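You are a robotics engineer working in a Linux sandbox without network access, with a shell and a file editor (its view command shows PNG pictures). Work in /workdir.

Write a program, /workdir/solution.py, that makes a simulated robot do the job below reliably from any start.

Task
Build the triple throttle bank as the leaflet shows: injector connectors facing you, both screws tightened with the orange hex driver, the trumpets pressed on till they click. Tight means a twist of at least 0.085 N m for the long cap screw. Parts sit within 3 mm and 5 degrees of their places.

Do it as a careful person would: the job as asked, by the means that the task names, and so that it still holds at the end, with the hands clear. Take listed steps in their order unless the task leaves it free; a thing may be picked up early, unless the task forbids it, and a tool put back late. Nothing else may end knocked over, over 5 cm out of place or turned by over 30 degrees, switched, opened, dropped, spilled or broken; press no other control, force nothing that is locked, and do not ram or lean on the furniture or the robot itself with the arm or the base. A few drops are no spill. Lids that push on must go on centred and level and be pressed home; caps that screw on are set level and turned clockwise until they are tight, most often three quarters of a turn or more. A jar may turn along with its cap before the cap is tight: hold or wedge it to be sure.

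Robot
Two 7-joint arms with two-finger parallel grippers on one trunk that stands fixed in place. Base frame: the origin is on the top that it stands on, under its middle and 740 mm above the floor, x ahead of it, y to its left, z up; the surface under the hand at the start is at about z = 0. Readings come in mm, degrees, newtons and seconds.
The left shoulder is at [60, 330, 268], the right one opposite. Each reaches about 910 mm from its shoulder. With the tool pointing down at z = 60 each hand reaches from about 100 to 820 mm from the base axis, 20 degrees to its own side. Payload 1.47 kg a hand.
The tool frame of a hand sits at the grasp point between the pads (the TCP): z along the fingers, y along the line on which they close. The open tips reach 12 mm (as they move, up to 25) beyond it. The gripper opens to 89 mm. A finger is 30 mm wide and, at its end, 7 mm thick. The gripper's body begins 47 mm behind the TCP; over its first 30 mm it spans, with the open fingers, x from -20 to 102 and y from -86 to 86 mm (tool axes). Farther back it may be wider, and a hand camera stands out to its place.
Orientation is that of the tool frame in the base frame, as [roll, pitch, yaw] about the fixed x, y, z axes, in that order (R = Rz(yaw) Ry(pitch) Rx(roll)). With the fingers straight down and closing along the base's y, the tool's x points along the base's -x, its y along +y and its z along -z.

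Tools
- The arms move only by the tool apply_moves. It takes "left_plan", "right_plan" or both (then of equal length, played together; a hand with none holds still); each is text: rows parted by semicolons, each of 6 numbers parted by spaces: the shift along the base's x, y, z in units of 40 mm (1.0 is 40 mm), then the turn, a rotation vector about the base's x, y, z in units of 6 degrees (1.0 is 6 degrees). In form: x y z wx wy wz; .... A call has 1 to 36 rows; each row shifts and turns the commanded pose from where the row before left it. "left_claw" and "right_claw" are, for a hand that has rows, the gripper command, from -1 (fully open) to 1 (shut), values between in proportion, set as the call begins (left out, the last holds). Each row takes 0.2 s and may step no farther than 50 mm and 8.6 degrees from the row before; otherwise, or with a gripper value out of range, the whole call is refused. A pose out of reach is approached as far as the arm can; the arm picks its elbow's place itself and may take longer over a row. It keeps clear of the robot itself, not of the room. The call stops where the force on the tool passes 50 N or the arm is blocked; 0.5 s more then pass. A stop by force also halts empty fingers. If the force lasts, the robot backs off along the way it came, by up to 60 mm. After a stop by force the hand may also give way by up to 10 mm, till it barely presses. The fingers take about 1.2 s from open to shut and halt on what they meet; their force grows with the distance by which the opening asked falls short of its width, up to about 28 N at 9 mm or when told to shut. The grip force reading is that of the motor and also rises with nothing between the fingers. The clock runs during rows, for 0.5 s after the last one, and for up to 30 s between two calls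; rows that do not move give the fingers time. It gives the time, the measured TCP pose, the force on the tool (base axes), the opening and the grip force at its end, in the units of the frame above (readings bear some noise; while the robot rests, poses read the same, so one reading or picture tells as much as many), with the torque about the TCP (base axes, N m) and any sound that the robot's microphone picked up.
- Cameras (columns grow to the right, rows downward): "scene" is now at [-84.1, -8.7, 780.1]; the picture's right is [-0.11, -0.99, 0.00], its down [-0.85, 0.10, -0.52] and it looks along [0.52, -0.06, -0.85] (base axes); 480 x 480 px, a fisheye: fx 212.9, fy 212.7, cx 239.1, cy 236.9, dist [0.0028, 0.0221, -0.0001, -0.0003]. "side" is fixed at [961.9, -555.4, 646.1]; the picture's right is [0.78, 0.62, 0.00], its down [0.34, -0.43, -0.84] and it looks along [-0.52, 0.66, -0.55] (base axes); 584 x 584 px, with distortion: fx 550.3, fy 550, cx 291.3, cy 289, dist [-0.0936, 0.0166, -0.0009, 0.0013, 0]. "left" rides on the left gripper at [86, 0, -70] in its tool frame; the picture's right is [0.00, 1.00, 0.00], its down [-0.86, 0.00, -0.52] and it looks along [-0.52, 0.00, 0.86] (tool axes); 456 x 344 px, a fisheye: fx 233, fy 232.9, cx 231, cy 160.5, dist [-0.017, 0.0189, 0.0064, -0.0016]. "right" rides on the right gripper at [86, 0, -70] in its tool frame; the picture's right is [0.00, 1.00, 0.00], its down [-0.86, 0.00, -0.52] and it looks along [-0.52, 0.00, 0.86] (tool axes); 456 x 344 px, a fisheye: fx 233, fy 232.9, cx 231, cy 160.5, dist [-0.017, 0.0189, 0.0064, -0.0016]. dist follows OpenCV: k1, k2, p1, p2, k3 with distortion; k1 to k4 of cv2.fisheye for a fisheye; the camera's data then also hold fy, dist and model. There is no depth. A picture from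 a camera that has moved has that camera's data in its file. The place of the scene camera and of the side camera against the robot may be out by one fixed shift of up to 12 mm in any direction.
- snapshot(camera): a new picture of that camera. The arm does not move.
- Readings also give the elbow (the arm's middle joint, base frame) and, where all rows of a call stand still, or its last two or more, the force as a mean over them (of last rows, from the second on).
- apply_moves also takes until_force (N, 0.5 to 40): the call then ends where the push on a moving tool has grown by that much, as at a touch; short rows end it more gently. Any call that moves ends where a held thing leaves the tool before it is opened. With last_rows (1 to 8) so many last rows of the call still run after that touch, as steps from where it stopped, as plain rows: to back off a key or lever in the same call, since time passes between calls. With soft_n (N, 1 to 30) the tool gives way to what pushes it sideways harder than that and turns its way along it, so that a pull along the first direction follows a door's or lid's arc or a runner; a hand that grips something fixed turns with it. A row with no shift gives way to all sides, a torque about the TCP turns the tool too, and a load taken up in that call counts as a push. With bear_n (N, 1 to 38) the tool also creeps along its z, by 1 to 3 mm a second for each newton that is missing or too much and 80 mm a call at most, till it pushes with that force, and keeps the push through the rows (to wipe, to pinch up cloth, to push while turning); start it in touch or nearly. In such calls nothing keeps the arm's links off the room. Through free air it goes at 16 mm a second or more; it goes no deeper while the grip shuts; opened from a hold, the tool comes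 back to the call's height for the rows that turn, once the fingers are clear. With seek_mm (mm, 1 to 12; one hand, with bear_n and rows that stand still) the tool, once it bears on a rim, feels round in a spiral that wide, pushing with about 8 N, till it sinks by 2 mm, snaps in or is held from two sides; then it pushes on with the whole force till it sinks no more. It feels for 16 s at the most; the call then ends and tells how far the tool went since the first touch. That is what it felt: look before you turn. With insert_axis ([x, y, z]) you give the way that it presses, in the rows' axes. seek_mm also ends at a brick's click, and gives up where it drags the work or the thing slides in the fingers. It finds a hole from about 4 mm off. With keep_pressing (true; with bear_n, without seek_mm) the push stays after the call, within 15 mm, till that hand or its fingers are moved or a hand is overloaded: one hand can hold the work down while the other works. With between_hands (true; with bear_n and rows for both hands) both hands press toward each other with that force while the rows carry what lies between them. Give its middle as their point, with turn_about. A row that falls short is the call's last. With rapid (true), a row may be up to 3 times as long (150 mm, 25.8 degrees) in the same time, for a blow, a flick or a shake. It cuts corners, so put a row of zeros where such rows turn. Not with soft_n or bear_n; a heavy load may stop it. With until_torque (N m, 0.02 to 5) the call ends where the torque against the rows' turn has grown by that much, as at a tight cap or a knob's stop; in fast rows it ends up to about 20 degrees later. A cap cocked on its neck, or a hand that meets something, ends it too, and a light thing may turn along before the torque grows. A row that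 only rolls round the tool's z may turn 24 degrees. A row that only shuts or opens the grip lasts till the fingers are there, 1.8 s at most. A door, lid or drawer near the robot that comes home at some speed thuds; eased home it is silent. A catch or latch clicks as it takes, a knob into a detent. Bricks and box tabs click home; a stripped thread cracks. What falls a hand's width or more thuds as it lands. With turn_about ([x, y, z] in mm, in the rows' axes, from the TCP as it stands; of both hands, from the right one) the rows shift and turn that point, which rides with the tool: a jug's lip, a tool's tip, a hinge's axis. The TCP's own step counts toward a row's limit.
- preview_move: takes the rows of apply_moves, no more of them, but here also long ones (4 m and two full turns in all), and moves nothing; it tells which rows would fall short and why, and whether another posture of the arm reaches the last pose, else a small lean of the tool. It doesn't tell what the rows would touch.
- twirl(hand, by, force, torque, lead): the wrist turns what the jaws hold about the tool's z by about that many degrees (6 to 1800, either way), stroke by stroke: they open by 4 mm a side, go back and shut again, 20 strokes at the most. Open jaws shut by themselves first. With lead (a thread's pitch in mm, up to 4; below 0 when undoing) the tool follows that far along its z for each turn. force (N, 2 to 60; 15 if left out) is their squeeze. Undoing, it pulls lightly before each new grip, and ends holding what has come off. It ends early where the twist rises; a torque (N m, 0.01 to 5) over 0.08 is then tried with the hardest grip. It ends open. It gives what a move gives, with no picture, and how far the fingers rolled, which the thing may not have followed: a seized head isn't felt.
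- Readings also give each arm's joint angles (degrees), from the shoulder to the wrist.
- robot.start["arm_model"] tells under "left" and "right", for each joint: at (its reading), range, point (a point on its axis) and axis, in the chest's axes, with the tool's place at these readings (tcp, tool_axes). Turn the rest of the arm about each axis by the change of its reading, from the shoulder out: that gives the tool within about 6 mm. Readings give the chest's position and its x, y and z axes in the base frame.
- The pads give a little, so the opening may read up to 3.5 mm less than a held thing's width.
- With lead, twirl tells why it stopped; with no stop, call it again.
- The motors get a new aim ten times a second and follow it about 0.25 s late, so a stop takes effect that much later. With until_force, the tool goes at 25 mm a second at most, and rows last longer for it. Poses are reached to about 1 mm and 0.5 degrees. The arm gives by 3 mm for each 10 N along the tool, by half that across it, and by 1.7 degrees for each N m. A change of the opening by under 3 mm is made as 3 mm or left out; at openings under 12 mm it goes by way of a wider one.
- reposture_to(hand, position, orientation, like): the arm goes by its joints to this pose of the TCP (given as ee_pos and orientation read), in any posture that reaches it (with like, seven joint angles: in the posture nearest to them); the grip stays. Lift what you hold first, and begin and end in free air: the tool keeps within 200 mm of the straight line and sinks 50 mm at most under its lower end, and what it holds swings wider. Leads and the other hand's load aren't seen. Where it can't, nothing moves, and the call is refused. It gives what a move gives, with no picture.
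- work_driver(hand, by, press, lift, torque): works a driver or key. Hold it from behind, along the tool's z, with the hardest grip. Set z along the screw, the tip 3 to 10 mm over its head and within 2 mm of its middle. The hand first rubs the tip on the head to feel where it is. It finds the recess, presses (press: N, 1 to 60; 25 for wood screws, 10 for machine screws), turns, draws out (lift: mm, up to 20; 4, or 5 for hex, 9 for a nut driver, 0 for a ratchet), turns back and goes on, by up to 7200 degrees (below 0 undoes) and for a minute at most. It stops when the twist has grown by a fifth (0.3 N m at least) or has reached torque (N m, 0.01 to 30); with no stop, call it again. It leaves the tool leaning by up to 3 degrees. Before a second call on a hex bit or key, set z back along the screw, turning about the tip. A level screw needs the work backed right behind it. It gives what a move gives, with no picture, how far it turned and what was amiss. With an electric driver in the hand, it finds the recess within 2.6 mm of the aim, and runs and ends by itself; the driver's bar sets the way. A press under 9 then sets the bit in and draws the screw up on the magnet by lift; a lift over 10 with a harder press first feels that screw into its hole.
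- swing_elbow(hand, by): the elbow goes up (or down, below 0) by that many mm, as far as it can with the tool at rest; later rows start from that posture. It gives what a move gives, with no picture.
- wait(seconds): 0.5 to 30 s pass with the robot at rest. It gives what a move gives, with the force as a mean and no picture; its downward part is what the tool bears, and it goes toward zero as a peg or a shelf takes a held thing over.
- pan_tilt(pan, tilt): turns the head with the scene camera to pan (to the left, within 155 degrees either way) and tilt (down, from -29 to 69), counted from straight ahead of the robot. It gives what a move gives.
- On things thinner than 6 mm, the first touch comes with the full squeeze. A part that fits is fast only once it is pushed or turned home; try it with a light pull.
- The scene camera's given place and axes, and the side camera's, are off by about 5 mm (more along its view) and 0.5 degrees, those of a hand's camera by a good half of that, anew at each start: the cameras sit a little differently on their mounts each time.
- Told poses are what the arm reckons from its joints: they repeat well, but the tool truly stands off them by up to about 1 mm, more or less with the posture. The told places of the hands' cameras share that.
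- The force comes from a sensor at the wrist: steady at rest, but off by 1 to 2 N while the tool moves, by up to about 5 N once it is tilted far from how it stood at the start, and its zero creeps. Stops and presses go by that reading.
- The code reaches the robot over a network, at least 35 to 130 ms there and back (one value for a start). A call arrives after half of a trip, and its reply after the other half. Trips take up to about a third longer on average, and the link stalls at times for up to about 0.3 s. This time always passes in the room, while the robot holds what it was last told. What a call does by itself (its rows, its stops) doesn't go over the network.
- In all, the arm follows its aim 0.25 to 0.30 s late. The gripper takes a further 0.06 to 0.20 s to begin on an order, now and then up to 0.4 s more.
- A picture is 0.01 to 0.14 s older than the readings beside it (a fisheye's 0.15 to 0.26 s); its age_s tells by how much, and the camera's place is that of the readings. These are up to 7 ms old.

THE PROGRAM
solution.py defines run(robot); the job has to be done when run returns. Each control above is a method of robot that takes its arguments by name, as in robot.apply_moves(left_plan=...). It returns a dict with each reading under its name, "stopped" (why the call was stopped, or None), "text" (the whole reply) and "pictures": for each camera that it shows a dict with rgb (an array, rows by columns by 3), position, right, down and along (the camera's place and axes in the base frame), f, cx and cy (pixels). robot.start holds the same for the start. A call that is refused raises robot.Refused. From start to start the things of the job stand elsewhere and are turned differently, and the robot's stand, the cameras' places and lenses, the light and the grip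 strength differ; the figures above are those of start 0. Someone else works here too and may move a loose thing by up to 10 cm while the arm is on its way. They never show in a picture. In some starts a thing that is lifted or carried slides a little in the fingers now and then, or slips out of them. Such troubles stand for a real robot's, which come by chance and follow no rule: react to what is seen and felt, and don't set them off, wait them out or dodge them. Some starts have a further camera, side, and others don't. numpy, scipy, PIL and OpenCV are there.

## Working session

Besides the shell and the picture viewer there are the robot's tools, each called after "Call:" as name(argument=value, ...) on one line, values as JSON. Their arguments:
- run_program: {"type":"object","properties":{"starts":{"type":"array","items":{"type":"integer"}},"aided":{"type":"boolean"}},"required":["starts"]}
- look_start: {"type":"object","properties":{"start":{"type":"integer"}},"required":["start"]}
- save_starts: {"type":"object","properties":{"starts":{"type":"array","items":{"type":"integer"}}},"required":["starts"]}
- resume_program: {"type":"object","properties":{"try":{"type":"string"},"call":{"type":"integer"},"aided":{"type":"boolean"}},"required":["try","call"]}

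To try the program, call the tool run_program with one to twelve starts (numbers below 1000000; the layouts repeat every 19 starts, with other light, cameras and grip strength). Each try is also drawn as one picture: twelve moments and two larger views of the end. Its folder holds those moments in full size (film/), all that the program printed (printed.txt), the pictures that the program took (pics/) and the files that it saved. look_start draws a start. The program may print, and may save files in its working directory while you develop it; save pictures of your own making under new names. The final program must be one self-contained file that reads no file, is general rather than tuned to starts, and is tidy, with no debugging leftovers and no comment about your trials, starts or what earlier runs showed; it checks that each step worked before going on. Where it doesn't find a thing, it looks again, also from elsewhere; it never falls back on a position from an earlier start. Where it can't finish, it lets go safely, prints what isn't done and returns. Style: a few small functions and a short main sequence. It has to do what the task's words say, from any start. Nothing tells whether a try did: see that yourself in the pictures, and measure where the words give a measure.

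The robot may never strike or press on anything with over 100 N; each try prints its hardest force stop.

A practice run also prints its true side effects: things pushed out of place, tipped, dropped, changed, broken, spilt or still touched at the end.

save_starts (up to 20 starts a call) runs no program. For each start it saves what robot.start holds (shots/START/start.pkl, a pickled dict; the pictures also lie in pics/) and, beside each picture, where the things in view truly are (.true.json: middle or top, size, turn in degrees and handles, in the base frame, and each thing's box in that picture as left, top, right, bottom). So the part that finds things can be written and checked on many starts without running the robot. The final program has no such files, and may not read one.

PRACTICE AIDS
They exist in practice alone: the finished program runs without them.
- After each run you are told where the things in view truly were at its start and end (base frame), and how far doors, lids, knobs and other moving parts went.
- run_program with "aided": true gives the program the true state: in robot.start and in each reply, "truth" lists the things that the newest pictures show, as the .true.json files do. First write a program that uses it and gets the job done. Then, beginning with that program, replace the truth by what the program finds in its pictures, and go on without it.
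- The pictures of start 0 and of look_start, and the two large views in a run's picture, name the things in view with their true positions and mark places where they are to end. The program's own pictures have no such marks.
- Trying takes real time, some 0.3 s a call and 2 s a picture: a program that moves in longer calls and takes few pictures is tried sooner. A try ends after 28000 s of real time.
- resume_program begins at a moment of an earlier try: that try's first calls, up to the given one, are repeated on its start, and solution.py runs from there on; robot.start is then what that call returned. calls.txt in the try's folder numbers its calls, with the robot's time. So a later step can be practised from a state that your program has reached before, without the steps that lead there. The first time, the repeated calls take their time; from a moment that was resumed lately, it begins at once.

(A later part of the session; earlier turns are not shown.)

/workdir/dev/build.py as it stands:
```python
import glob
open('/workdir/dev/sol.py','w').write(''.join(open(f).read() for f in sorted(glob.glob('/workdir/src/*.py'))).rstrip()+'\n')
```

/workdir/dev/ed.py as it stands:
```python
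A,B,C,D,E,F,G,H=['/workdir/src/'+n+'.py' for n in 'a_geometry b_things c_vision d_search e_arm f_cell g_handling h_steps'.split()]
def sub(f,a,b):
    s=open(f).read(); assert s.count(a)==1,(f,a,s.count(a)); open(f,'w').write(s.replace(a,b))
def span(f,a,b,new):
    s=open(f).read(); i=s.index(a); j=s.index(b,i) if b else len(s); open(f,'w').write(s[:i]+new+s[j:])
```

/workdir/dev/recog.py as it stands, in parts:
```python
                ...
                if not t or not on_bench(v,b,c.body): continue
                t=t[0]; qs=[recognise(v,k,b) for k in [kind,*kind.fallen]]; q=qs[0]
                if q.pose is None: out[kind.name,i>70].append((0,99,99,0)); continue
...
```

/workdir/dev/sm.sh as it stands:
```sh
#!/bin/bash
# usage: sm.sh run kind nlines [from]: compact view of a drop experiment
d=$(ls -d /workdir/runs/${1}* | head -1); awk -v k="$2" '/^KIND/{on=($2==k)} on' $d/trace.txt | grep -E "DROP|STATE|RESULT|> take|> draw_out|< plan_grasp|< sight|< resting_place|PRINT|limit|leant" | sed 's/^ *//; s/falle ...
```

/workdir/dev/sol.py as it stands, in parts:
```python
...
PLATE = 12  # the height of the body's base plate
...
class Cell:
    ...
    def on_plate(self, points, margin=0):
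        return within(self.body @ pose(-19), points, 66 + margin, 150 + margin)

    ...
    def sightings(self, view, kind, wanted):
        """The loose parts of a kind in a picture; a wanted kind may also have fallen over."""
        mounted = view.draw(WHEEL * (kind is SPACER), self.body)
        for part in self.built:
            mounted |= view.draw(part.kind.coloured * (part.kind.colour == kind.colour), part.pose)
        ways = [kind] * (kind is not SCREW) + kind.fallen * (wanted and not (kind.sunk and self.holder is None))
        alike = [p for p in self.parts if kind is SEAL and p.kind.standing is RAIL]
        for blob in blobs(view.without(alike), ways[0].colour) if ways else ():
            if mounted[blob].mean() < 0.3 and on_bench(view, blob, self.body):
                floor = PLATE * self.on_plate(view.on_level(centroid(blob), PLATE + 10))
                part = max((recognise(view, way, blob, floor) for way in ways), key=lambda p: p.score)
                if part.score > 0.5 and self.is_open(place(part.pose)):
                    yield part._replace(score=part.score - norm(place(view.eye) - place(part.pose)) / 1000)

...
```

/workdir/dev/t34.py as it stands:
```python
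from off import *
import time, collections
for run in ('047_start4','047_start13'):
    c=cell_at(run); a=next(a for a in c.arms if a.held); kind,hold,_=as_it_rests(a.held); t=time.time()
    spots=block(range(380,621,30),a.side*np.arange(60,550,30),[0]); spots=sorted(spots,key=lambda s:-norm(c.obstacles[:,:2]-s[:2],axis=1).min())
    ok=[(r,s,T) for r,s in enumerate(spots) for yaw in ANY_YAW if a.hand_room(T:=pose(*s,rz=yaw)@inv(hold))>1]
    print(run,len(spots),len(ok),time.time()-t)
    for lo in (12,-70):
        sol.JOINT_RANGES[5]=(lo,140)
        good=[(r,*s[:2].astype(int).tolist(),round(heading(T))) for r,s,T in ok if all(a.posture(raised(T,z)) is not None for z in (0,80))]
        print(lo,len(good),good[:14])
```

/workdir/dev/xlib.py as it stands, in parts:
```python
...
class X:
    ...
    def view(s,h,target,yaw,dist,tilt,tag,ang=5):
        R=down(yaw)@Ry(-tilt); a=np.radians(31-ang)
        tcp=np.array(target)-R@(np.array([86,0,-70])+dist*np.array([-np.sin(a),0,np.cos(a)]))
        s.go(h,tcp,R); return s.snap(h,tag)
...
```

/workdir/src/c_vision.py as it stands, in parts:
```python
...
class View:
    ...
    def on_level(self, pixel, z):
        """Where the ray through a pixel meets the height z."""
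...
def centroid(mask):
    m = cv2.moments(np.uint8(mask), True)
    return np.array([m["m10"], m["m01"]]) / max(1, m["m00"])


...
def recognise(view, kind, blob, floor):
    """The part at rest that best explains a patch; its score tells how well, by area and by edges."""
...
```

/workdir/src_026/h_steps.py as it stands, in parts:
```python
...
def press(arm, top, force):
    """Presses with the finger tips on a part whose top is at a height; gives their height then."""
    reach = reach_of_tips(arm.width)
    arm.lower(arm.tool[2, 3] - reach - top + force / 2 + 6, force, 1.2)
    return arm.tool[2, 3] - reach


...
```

```bash
cd /workdir/dev && python3 - <<'E'
from ed import *
sub(F,'floor = PLATE * self.on_plate(view.on_level(centroid(blob), PLATE + 10))','floor = PLATE * self.on_plate(view.on_level(centroid(blob), PLATE + kind.height / 2))')
sub('recog.py','recognise(v,k,b)','recognise(v,k,b,0)')
E
python3 build.py; (time python3 dry.py 0 2>&1 | tail -22 | cut -c1-170); python3 t34.py 2>&1 | cut -c1-200 | tail -3
```

```text
0 ok {'link': (2, 'injector[ 306 -249]h-159l0'), 'j6': (28, 'spacer[ 385 -102]h-155l0')} takes 15
1 ok {'link': (8, 'injector[ 199 -346]h95l30'), 'j6': (27, 'seal[ 447 -214]h-154l0')} takes 18
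2 !!! seal[ 221 -348]h98l20: the right hand has no free way to [ 575. -515.  107.] {'link': (5, 'fit_seal'), 'j6': (29, 'seal[ 481 -207]h-64l0')} takes 3
3 ok {'link': (10, 'trumpet[315 335]h168l0'), 'j6': (23, 'seal[ 345 -168]h-174l0')} takes 15
4 ok {'link': (15, 'seal[ 575 -480]h-88l0'), 'j6': (28, 'trumpet[372 252]h171l0')} takes 15
5 ok {'link': (6, 'injector[ 287 -397]h-163l10'), 'j6': (15, 'trumpet[289 310]h144l10')} takes 17
6 ok {'link': (2, 'injector[ 231 -387]h-63l20'), 'j6': (22, 'seal[ 334 -172]h39l0')} takes 17
7 ok {'link': (3, 'rail[ 550 -510]h-0l0'), 'j6': (25, 'spacer[ 316 -110]h83l0')} takes 19
8 ok {'link': (6, 'trumpet[273 294]h-77l10'), 'j6': (22, 'seal[ 332 -153]h-75l0')} takes 17
9 ok {'link': (6, 'trumpet[311 331]h110l0'), 'j6': (28, 'seal[ 460 -194]h21l0')} takes 15
10 ok {'link': (6, 'injector[ 306 -310]h-150l0'), 'j6': (28, 'seal[ 400 -510]h-0l0')} takes 17
11 ok {'link': (17, '<lambda>'), 'j6': (25, 'spacer[ 368 -242]h-6l0')} takes 18
12 ok {'link': (15, 'injector[ 335 -385]h-89l0'), 'j6': (27, 'spacer[ 406 -450]h-68l0')} takes 16
13 ok {'link': (4, 'injector[ 317 -310]h-43l0'), 'j6': (26, 'spacer[ 404 -297]h-84l0')} takes 18
14 ok {'link': (5, 'injector[ 255 -165]h38l0'), 'j6': (15, 'trumpet[277 415]h176l10')} takes 16
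15 ok {'link': (10, 'spacer[ 232 -316]h-49l20'), 'j6': (22, 'seal[ 341 -192]h-116l0')} takes 16
16 ok {'link': (6, 'trumpet[281 393]h21l10'), 'j6': (28, 'spacer[ 451 -329]h30l0')} takes 18
17 ok {'link': (11, 'seal[ 233 -431]h38l20'), 'j6': (26, 'spacer[326 -87]h-87l0')} takes 17
18 ok {'link': (10, 'fit_trumpet'), 'j6': (24, 'trumpet[266 402]h108l20')} takes 18
047_start13 153 298 5.029055118560791
12 29 [(0, 620, -90, 59), (0, 620, -90, 74), (1, 620, -120, 59), (1, 620, -120, 74), (2, 620, -150, 59), (2, 620, -150, 74), (3, 620, -60, 59), (3, 620, -60, 74), (3, 620, -60, 89), (3, 620, -60, -46)
-70 46 [(0, 620, -90, -1), (0, 620, -90, 59), (0, 620, -90, 74), (1, 620, -120, 59), (1, 620, -120, 74), (2, 620, -150, 14), (2, 620, -150, 59), (2, 620, -150, 74), (3, 620, -60, 29), (3, 620, -60, 59
real	2m56.967s
user	2m55.743s
sys	0m1.371s
```

Call:
run_program(starts=[4,13,6], aided=true)

```text
start 4: the program ran to its end; ended at 2163 s after 1535 calls; force stops 1, the hardest at 50 N; side effects: none; picture: runs/048_start4/film.png
truly, at the start (base frame, mm): seat seal middle [599.0, -99.0, 6.0], turned 42.0 degrees; rail injector middle [447.0, -211.0, 34.0], turned 135.0 degrees; seat seal middle [575.0, -480.0, 6.0], turned 2.0 degrees; rail injector middle [333.0, -167.0, 34.0], turned 47.0 degrees; seat seal middle [566.0, -172.0, 6.0], turned -50.0 degrees; rail injector middle [476.0, -459.0, 34.0], turned 70.0 degrees; rail spacer middle [542.0, -32.0, 15.0], turned -157.0 degrees; rail spacer middle [526.0, -317.0, 15.0], turned -35.0 degrees; fuel rail middle [574.0, 114.0, 16.0], turned 88.0 degrees; long cap screw middle [490.0, 203.0, 30.0], turned 90.0 degrees; long cap screw middle [490.0, 247.0, 30.0], turned 90.0 degrees;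 intake trumpet middle [372.0, 252.0, 23.0], turned -99.0 degrees; intake trumpet middle [563.0, 434.0, 23.0], turned -134.0 degrees; intake trumpet middle [424.0, 331.0, 23.0], turned -167.0 degrees; triple bank leaflet middle [185.0, -23.0, 133.0], turned 88.0 degrees; large hex driver middle [570.0, 325.0, 80.0], turned 90.0 degrees
truly, at the end (base frame, mm): seat seal middle [599.0, -99.0, 6.0], turned 42.0 degrees; rail injector middle [588.0, -390.0, 34.0], turned 91.0 degrees; seat seal middle [406.0, -176.0, 18.0], turned 0.0 degrees; rail injector middle [333.0, -167.0, 34.0], turned 47.0 degrees; seat seal middle [566.0, -172.0, 6.0], turned -50.0 degrees; rail injector middle [476.0, -459.0, 34.0], turned 70.0 degrees; rail spacer middle [542.0, -32.0, 15.0], turned -157.0 degrees; rail spacer middle [521.0, -299.0, 15.0], turned -36.0 degrees; fuel rail middle [534.0, 369.0, 52.0], turned 126.0 degrees; long cap screw middle [490.0, 203.0, 30.0], turned 90.0 degrees; long cap screw middle [490.0, 247.0, 30.0], turned -90.0 degrees; intake trumpet middle [500.0, 42.0, 31.0], turned 61.0 degrees; intake trumpet middle [563.0, 434.0, 23.0], turned -134.0 degrees; intake trumpet middle [401.0, 510.0, 23.0], turned -164.0 degrees
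screw 0 OK 208
Trouble: the fallen screw at [524.  11.] cannot be reached.
Trouble: the left hand met something.
screw 1 OK 195
trumpet 0 OK 112
trumpet 1 OK 22
driver 0 OK 112
Trouble: the fallen driver at [533.  91.] cannot be reached.
Trouble: the fallen driver at [533.  91.] cannot be reached.
Trouble: the fallen driver at [533.  91.] cannot be reached.
driver 1 FAILED 12
injector 0 OK 274
injector 1 OK 124
spacer 0 OK 124
spacer 1 OK 119
Trouble: the seal at [ 402. -178.] cannot be reached.
Trouble: the seal at [ 402. -178.] cannot be reached.
Trouble: the seal at [ 402. -178.] cannot be reached.
seal 0 FAILED 12
Trouble: no rail was found.
Trouble: no rail was found.
Trouble: no rail was found.
rail 0 FAILED 276

start 13: the program ran to its end; ended at 2327 s after 1751 calls; force stops 0; side effects: bank trumpet1 on the floor; picture: runs/048_start13/film.png
truly, at the start (base frame, mm): seat seal middle [530.0, -576.0, 6.0], turned 18.0 degrees; rail injector middle [323.0, -315.0, 34.0], turned 47.0 degrees; seat seal middle [585.0, -475.0, 6.0], turned -69.0 degrees; rail injector middle [461.0, -440.0, 34.0], turned 32.0 degrees; seat seal middle [305.0, -433.0, 6.0], turned -150.0 degrees; rail injector middle [314.0, -570.0, 34.0], turned 94.0 degrees; rail spacer middle [404.0, -297.0, 15.0], turned 6.0 degrees; rail spacer middle [438.0, -355.0, 15.0], turned 10.0 degrees; fuel rail middle [558.0, -231.0, 16.0], turned 90.0 degrees; long cap screw middle [490.0, 103.0, 30.0], turned 90.0 degrees; long cap screw middle [490.0, 147.0, 30.0], turned 90.0 degrees; intake trumpet middle [531.0, -14.0, 23.0], turned -94.0 degrees; intake trumpet middle [281.0, 233.0, 23.0], turned 37.0 degrees; intake trumpet middle [395.0, 267.0, 23.0], turned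 45.0 degrees; triple bank leaflet middle [223.0, -48.0, 133.0], turned 77.0 degrees; large hex driver middle [570.0, 225.0, 80.0], turned 90.0 degrees
truly, at the end (base frame, mm): seat seal middle [530.0, -576.0, 6.0], turned 18.0 degrees; rail injector middle [322.0, -315.0, 34.0], turned 47.0 degrees; seat seal middle [540.0, -192.0, 12.0], turned -95.0 degrees; rail injector middle [321.0, -274.0, 9.0], turned 9.0 degrees; seat seal middle [305.0, -433.0, 6.0], turned -150.0 degrees; rail injector middle [314.0, -570.0, 34.0], turned 94.0 degrees; rail spacer middle [445.0, -227.0, 19.0], turned 75.0 degrees; rail spacer middle [438.0, -355.0, 15.0], turned 10.0 degrees; fuel rail middle [592.0, -407.0, 16.0], turned 90.0 degrees; long cap screw middle [547.0, -155.0, 4.0], turned 153.0 degrees; long cap screw middle [490.0, 147.0, 30.0], turned 90.0 degrees; intake trumpet middle [583.0, -284.0, -714.0], turned 3.0 degrees; intake trumpet middle [281.0, 233.0, 23.0], turned 37.0 degrees; intake trumpet middle [431.0, 511.0, 23.0], turned -61.0 degrees; large hex driver middle [570.0, 223.0, 80.0], turned -113.0 degrees
screw 0 OK 192
Trouble: no screw was found.
Trouble: no screw was found.
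Trouble: no screw was found.
screw 1 FAILED 328
trumpet 0 OK 26
Trouble: no trumpet was found.
Trouble: the fallen trumpet slipped out of the fingers.
trumpet 1 OK 323
driver 0 OK 121
driver 1 OK 118
Trouble: the right hand met something.
Trouble: the right hand met something.
Trouble: the right hand met something.
injector 0 FAILED 120
spacer 0 OK 26
Trouble: the fallen spacer at [ 455. -230.] cannot be reached.
Trouble: the fallen spacer at [ 455. -230.] cannot be reached.
Trouble: the fallen spacer at [ 455. -230.] cannot be reached.
spacer 1 FAILED 13
seal 0 OK 31
Trouble: no seal was found.
Trouble: no seal was found.
Trouble: no seal was found.
seal 1 FAILED 246
rail 0 OK 24
rail 1 OK 34

start 6: the program ran to its end; ended at 2341 s after 1682 calls; force stops 1, the hardest at 50 N; side effects: bank rail is still touched; picture: runs/048_start6/film.png
truly, at the start (base frame, mm): seat seal middle [489.0, -345.0, 6.0], turned 34.0 degrees; rail injector middle [546.0, -466.0, 34.0], turned -48.0 degrees; seat seal middle [334.0, -172.0, 6.0], turned 129.0 degrees; rail injector middle [544.0, -289.0, 34.0], turned -82.0 degrees; seat seal middle [512.0, -155.0, 6.0], turned -81.0 degrees; rail injector middle [235.0, -394.0, 34.0], turned 27.0 degrees; rail spacer middle [630.0, -274.0, 15.0], turned 156.0 degrees; rail spacer middle [628.0, -543.0, 15.0], turned 171.0 degrees; fuel rail middle [593.0, -117.0, 16.0], turned 84.0 degrees; long cap screw middle [490.0, 103.0, 30.0], turned 90.0 degrees; long cap screw middle [490.0, 147.0, 30.0], turned 90.0 degrees; intake trumpet middle [415.0, 50.0, 23.0], turned 82.0 degrees; intake trumpet middle [580.0, 66.0, 23.0], turned 73.0 degrees; intake trumpet middle [391.0, 228.0, 23.0], turned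 62.0 degrees; large hex driver middle [570.0, 225.0, 80.0], turned 90.0 degrees; triple bank leaflet middle [169.0, -34.0, 133.0], turned 94.0 degrees
truly, at the end (base frame, mm): seat seal middle [490.0, -329.0, 6.0], turned -78.0 degrees; rail injector middle [546.0, -466.0, 34.0], turned -48.0 degrees; seat seal middle [334.0, -172.0, 6.0], turned 129.0 degrees; rail injector middle [496.0, -419.0, 34.0], turned 91.0 degrees; seat seal middle [512.0, -155.0, 6.0], turned -81.0 degrees; rail injector middle [235.0, -394.0, 34.0], turned 27.0 degrees; rail spacer middle [551.0, -297.0, 15.0], turned -173.0 degrees; rail spacer middle [628.0, -543.0, 15.0], turned 171.0 degrees; fuel rail middle [609.0, -167.0, 281.0], turned -139.0 degrees; long cap screw middle [490.0, 103.0, 30.0], turned 90.0 degrees; long cap screw middle [494.0, -11.0, 15.0], turned 117.0 degrees; intake trumpet middle [415.0, 50.0, 23.0], turned 82.0 degrees; intake trumpet middle [580.0, 71.0, 23.0], turned 74.0 degrees; intake trumpet middle [581.0, -389.0, 23.0], turned -150.0 degrees; large hex driver middle [556.0, -24.0, 13.0], turned 150.0 degrees
screw 0 OK 141
Trouble: no screw was found.
Trouble: no screw was found.
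Trouble: no screw was found.
screw 1 FAILED 309
trumpet 0 OK 25
trumpet 1 OK 122
driver 0 OK 78
Trouble: no driver could be picked up.
Trouble: the fallen driver at [572.   3.] cannot be reached.
Trouble: the fallen driver at [573.   3.] cannot be reached.
driver 1 FAILED 235
Trouble: no injector could be picked up.
injector 0 OK 399
injector 1 OK 121
spacer 0 OK 141
spacer 1 OK 73
seal 0 OK 26
seal 1 OK 49
Trouble: there is no room to set the rail down.
Trouble: there is no room to set the rail down.
Trouble: there is no room to set the rail down.
rail 0 FAILED 80
Trouble: there is no room to set the rail down.
Trouble: there is no room to set the rail down.
Trouble: there is no room to set the rail down.
Trouble: there is no room to set the rail down.
```

```bash
cd /workdir/dev
grep -n -B3 "passed its limit" ../runs/048*/trace.txt | sed 's/^[^ ]* *//' | cut -c1-130; ./sm.sh 048_start13 injector 16 4;  ./sm.sh 048_start6 injector 44 4
```

```text
> take left fallen screw[524.5 10.1 -0.0 h-63.8] s0.90 [0.0 0.0 25.9 h0.0]
#319 435s apply l [525.9 8.3 47.7 h-63.8 t0.3] F [-1.7 -1.2 14.5] w 21.6 {'until_force': 8} 
#320 436s apply l [525.8 8.3 47.6 h-63.8 t0.6] F [-1.3 -2.1 16.8] w 21.6 {'until_force': 8} 
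#321 437s apply l [524.5 9.0 46.7 h-63.8 t0.5] F [-1.4 -0.2 -1.1] w 21.6 {'until_force': 8} {'stopped': 'stopped in row 1 (left ha

#1052 1446s apply r [512.3 -219.5 69.5 h-0.0] F [-0.1 -0.2 -0.6] w 0.0 {'until_force': 8} 
#1053 1451s apply r [512.4 -218.9 43.1 h-0.0] F [-0.1  0.1 -0.4] w 0.0 {'until_force': 3} {'stopped': "stopped in row 24 (right ha
#1054 1452s apply r [512.9 -218.8 43.1 h-0.0] F [-1.7 -0.1  3.7] w 0.0  
#1055 1454s apply r [533.7 -218.8 43.2 h-0.1] F [-0.3 -0.2 -0.4] w 0.0 {'until_force': 12} {'stopped': 'stopped in row 9 (right ha
DROP injector |STATE [([322, -315, 34], 0), ([321, -273, 9], 90), ([314, -570, 34], 0)]
< sight f.injector[322 -282 0 h-81] s0.44|pg ([0 -0 25 h0] False)|take r f.injector[323 -281 0 h-80]
PRINT Trouble: the right hand met something.
< sight f.injector[323 -281 0 h-81] s0.48|pg (None False)|> draw_out right f.injector[323 -281 0 h-81] s0.48
< sight f.injector[323 -243 0 h-80] s0.41|pg (None False)|> draw_out right f.injector[323 -243 0 h-80] s0.41
< sight f.injector[323 -282 0 h-81] s0.49|pg ([0 -0 25 h-0] False)|take r f.injector[323 -282 0 h-81]
PRINT Trouble: the right hand met something.
DROP injector |STATE [([546, -466, 34], 0), ([514, -231, 18], 103), ([235, -394, 34], 0)]
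< sight f.injector[517 -226 0 h44] s0.46|pg (None False)|> draw_out right f.injector[517 -226 0 h44] s0.46
< sight f.injector[514 -221 0 h63] s0.51|pg (None False)|> draw_out right f.injector[514 -221 0 h63] s0.51
< sight f.injector[544 -209 0 h64] s0.45|pg (None False)|> draw_out right f.injector[544 -209 0 h64] s0.45
< sight f.injector[512 -218 -0 h65] s0.48|pg (None False)|> draw_out right f.injector[512 -218 -0 h65] s0.48
< sight f.injector[545 -208 -0 h67] s0.53|pg (None False)|> draw_out right f.injector[545 -208 -0 h67] s0.53
< sight f.injector[512 -216 0 h68] s0.47|pg (None False)|> draw_out right f.injector[512 -216 0 h68] s0.47
< sight f.injector[549 -216 0 h68] s0.53|pg (None False)|> draw_out right f.injector[549 -216 0 h68] s0.53
< sight f.injector[515 -217 -0 h64] s0.52|pg (None False)|> draw_out right f.injector[515 -217 -0 h64] s0.52
PRINT Trouble: no injector could be picked up.
< sight f.injector[544 -197 0 h67] s0.49|pg (None False)|> draw_out right f.injector[544 -197 0 h67] s0.49
< sight f.injector[512 -207 -0 h67] s0.50|pg (None False)|> draw_out right f.injector[512 -207 -0 h67] s0.50|#1055 1454s apply r [533 -218 43 h-0] F [-0 -0 -0] w 0 {'until_force': 12} {'stopped': 'stopped in row 9 (right hand): t
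< sight f.injector[533 -204 0 h67] s0.46|pg (None False)|> draw_out right f.injector[533 -204 0 h67] s0.46
< sight f.injector[524 -242 -0 h67] s0.51|pg (None False)|> draw_out right f.injector[524 -242 -0 h67] s0.51
< sight f.injector[543 -280 -0 h-25] s0.38|pg ([0 -0 25 h-0] False)
< sight f.injector[537 -268 0 h65] s0.43|pg ([0 -0 25 h0] False)
```

```bash
cd /workdir; ls; wc -l src/*.py; cat src/a_geometry.py src/b_things.py
```

```text
dev
my
pics
runs
shots
solution.py
src
src_026
src_034
src_035
src_036
start0
trace.txt
   83 src/a_geometry.py
  132 src/b_things.py
  196 src/c_vision.py
   80 src/d_search.py
  219 src/e_arm.py
  234 src/f_cell.py
  244 src/g_handling.py
  228 src/h_steps.py
 1416 total
"""Builds the triple throttle bank: seals, injectors, spacers, rail, screws, trumpets.

Poses are 4 x 4 matrices in the base frame; lengths are in mm, angles in degrees.
"""
from collections import namedtuple
from contextlib import contextmanager, suppress
from copy import copy
from itertools import product

import cv2
import numpy as np
from numpy.linalg import inv, norm
from scipy.spatial.distance import cdist
from scipy.spatial.transform import Rotation


class Trouble(Exception):
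    """A step that did not work."""


class Dropped(Trouble):
    """The held part has left the hand."""


# ---------------------------------------------------------------- geometry

def pose(x=0, y=0, z=0, rx=0, ry=0, rz=0):
    """A shift and a turn (as a rotation vector)."""
    T = np.eye(4)
    T[:3, :3] = cv2.Rodrigues(np.radians([float(rx), ry, rz]))[0]
    T[:3, 3] = x, y, z
    return T


def apply(T, points):
    return np.asarray(points, float) @ T[:3, :3].T + T[:3, 3]


def place(T):
    return T[:3, 3]


def heading(T):
    return np.degrees(np.arctan2(T[1, 0], T[0, 0]))


def slant(T):
    """How far a pose's z axis is from upright, either way up."""
    return np.degrees(np.arccos(min(1, abs(T[2, 2]))))


def turn_between(a, b):
    """The rotation vector, in base axes, that turns pose a into pose b."""
    return Rotation.from_matrix(b[:3, :3] @ a[:3, :3].T).as_rotvec(degrees=True)


def wrap(angle):
    return (angle + 180) % 360 - 180


def highest(scored):
    return max(scored, key=lambda entry: entry[0])


def circle(r, z, x=0, y=0, n=24):
    a = np.arange(n) * 2 * np.pi / n
    return np.c_[x + r * np.cos(a), y + r * np.sin(a), np.full(n, z)]


def tube(r, z0, z1, x=0, y=0, n=24):
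    return np.vstack([circle(r, z0, x, y, n), circle(r, z1, x, y, n)])


def block(xs, ys, zs):
    return np.array(list(product(xs, ys, zs)), float)


def rim(r, z, x=0, y=0, bright_inside=True):
    """A round edge as pairs of points, with its brighter side to the left."""
    points = circle(r, z, x, y, int(12 + 1.5 * r))[::1 if bright_inside else -1]
    return np.stack([points, np.roll(points, -1, 0)], 1)


# ---------------------------------------------------------------- the things

BENCH_RGB = np.array([54, 82, 100])
# The mix of R, G, B that brings a colour out, and its bounds in (log R/G, log B/G).
COLOURS = {
    "red": ((1, -1, 0), (0.4, -0.5), (9, 0.7)),
    "green": ((-0.4, 1, -0.6), (-9, -9), (-0.5, -0.25)),
    "brass": ((0.5, 0.5, -1), (-0.42, -9), (0.6, -0.12)),
    "blue": ((0, -1.2, 1), (-9, 0.42), (0.2, 9)),
    "orange": ((1, 0, -1), (0.3, -9), (9, -0.25)),
    "grey": ((0.33, 0.33, 0.33), (-0.16, -0.16), (0.16, 0.16)),
    "steel": ((1, 0, -1), (-0.28, -0.16), (0.16, 0.3)),
    "black": ((-0.6, -0.2, -0.2), None, None),
    "bench": (None, (-0.6, 0.03), (-0.2, 0.33)),
}

ANY_YAW = range(-180, 180, 15)
Part = namedtuple("Part", "kind pose score", defaults=[1])
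# The finger tips' height on a part, its width, the opening asked, and the turns and shifts to choose from.
Grip = namedtuple("Grip", "tips width squeeze yaws shifts", defaults=(0, ANY_YAW, (0, -7, 7)))


class Kind:
    """A part's looks, as it stands upright, and how it is held.

    solids are the convex pieces in its colour, and faint those that give no clear outline as it stands;
    front and back are pieces in other colours that show before and behind them; marks are the edges
    on its faces; sunk is how deep it stands in a holder.
    """

    def __init__(self, name, colour, grip, solids, front=(), back=(), faint=(), marks=(), headings=(0,), sunk=0):
        self.name, self.colour, self.grip, self.marks, self.sunk = name, colour, grip, marks, sunk
        self.solids, self.front, self.back, self.coloured = solids, front, back, [*solids, *faint]
        self.pieces = [*self.coloured, *front, *back]
        self.corners = np.vstack(self.pieces)
        self.height, self.span = self.corners[:, 2].max(), np.ptp(self.corners[:, :2], axis=0).max()
        self.rests = [pose(z=4 if sunk else 0, rz=a) for a in headings]
        self.round = len(headings) == 1
        self.freedom = (4, 4, 0, 0, 0, 0 if self.round else 8)
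        self.standing, self.frame, self.poise, self.fallen = self, np.eye(4), np.eye(4), []

    def lies(self, at, height, width, tilt=90, roll=90, tips=1, arc=180, colour=None, poise=np.eye(4)):
        """Adds a way of lying, as a kind whose x runs toward the side that is to come up.

        The point of the part that is given lies at a height over that kind's origin, where it is gripped;
        that x points within an arc either side of ahead. When it is stood up again, it is let go
        off its place by poise, and settles by itself.
        """
        frame = pose(z=height, ry=tilt) @ pose(rz=roll) @ pose(*np.negative(at))
        groups = [[apply(frame, piece) for piece in group] for group in (self.coloured, self.front, self.back)]
        kind = Kind(f"fallen {self.name}", colour or self.colour, Grip(tips, width, self.grip.squeeze), *groups,
                    headings=range(-arc, arc, 5 if max(self.span, self.height) > 100 else 15))
        kind.standing, kind.frame, kind.poise = self, frame, poise
        if self.span > 100:  # one end may rest on something
            kind.freedom = (4, 4, 3, 3, 0, 8)
        self.fallen.append(kind)

    def edges(self, view, T):
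        return np.vstack([view.outline(self.solids, T, self.front), *self.marks])

    def sure_edges(self, view, T):
        """The edges that show whatever stands behind the part."""
        return np.vstack(self.marks) if self.marks and self.colour in ("brass", "grey") else self.edges(view, T)


SEAL = Kind("seal", "red", Grip(3.5, 22, 20.5), [tube(12.5, 0, 12)])
CONNECTOR = pose(z=35.15, ry=-22)
INJECTOR = Kind("injector", "green", Grip(55, 12, yaws=range(-90, 91, 15)),
                [tube(9.85, 22.7, 50.5), apply(CONNECTOR, block((4, 23.5), (-5.9, 5.9), (-4.25, 4.25)))],
                [tube(5.8, 49.5, 68), apply(CONNECTOR, block((23.5, 23.6), (-4.5, 4.5), (-5.5, 2.75)))],
                [tube(8, 0, 20)], headings=range(0, 360, 20))
SPACER = Kind("spacer", "brass", Grip(14, 14.6), [tube(7.3, 0, 30)],
              marks=[rim(7.4, 29.7), rim(3.3, 29.7, bright_inside=False)])
RAIL = Kind("rail", "red", Grip(17, 18, 0, (-90, 90), range(-40, 41, 10)),
            [block((-8.4, 8.4), (y, y + 17), (15, 31.5)) for y in range(-102, 102, 17)]
            + [np.vstack([tube(8.7, 0, 5, 25, y), block([0], (y - 8.7, y + 8.7), (0, 5))]) for y in (-40, 40)],
            back=[tube(6, 17, 29, 0, y) for y in (-106, 112, 124)],
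            faint=[tube(11, 0, 15, 0, y) for y in (-80, 0, 80)]
            + [block((0, 8), (y - 8, y + 8), (0, 15)) for y in (-40, 40)],
            marks=[rim(3.6, 4.5, 25, y, False) for y in (-40, 40)], headings=range(0, 360, 5))
SCREW = Kind("screw", "grey", Grip(42, 10, shifts=[-6]), [tube(3, 0, 28)], faint=[tube(3, 28, 45), tube(5, 45, 51)],
             marks=[rim(2.9, 50.5, bright_inside=False)], sunk=26)
DRIVER = Kind("driver", "orange", Grip(89, 27, 0, range(-120, 181, 60), [0]),
              [np.vstack([circle(r, z, n=6) for r, z in ((8.2, 73), (15.5, 87), (15.5, 145.5), (13.5, 151))])],
              back=[tube(3, 0, 73)], marks=[rim(8.7, 151.6, bright_inside=False)],
              headings=range(0, 360, 40), sunk=50)
BIT = Kind("bit", "black", None, [tube(2.9, 0, 55)])
TRUMPET = Kind("trumpet", "blue", Grip(28, 53.6, shifts=[0]),
               [tube(24.2, 0, 13), tube(20, 13, 43), tube(26.8, 43.3, 46)])

SEAL.lies((0, 0, 8), 12.5, 22, arc=90, poise=pose(rx=15))
INJECTOR.lies((7, 0, 42), 9.85, 33, poise=pose(ry=-4))
INJECTOR.lies((7, 0, 42), 9.85, 33, roll=-90, poise=pose(ry=-4))
INJECTOR.lies((0, 0, 40), 21.8, 19.7, tilt=69, roll=0, tips=12, poise=pose(ry=-4))
SPACER.lies((0, 0, 25), 7.3, 14.6, arc=90)
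RAIL.lies((13, 40, 4), 24, 17.4, tilt=94, roll=180, tips=24, poise=pose(ry=-18))
RAIL.lies((30, 40, 16.5), 15, 17.4, tilt=180, roll=180, tips=15)
SCREW.lies((0, 0, 48), 5, 10, tilt=87.5, colour="steel", poise=pose(z=13))
DRIVER.lies((0, 0, 105), 13.5, 30, poise=pose(z=13))
TRUMPET.lies((0, 0, 38), 26.5, 53.6, tilt=86.7, tips=8, poise=pose(rx=15))
TRUMPET.lies((0, 0, 24), 22, 48.4, tilt=180, tips=22)

PLATE = 12  # the height of the body's base plate
SEATS = [(0, y) for y in (-80, 0, 80)]
POSTS = [(25, y) for y in (-40, 40)]
BORES = [(-50, y) for y in (-80, 0, 80)]
BODY_EDGES = np.vstack(
    [rim(16.6, 49, *at) for at in SEATS] + [rim(8.1, 44, *at, False) for at in SEATS]
    + [rim(11.6, 66, *at) for at in POSTS] + [rim(2.85, 59, *at, False) for at in POSTS]
    + [rim(20.55, 83.5, *at) for at in BORES] + [rim(16.7, 83.5, *at, False) for at in BORES])


def reach_of_tips(width):
    """How far the finger tips stand beyond the TCP at an opening."""
    return np.sqrt(55 ** 2 - (width / 2 - 8.9) ** 2) - 30


def finger_boxes(width):
    """The fingers and their links, in tool axes."""
    tip = reach_of_tips(width)
    return [((-x, x), sorted([side * width / 2, side * (width / 2 + thick)]), (-85, tip - short))
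            for x, thick, short in ((15, 8, 0), (15, 14, 14), (15, 32, 48), (9, 56 - 0.11 * width, 60))
            for side in (-1, 1)]


def hand_boxes(width):
    """The fingers, the gripper's body and the camera, in tool axes."""
    return finger_boxes(width) + [((-30, 30), (-53, 53), (-90, -47)), ((-38, 38), (-53, 53), (-160, -90)),
                                  ((-46, 46), (-46, 46), (-250, -150)),
                                  ((-63, 0), (-20, 20), (-140, -83)), ((0, 104), (-18, 18), (-150, -68))]
```

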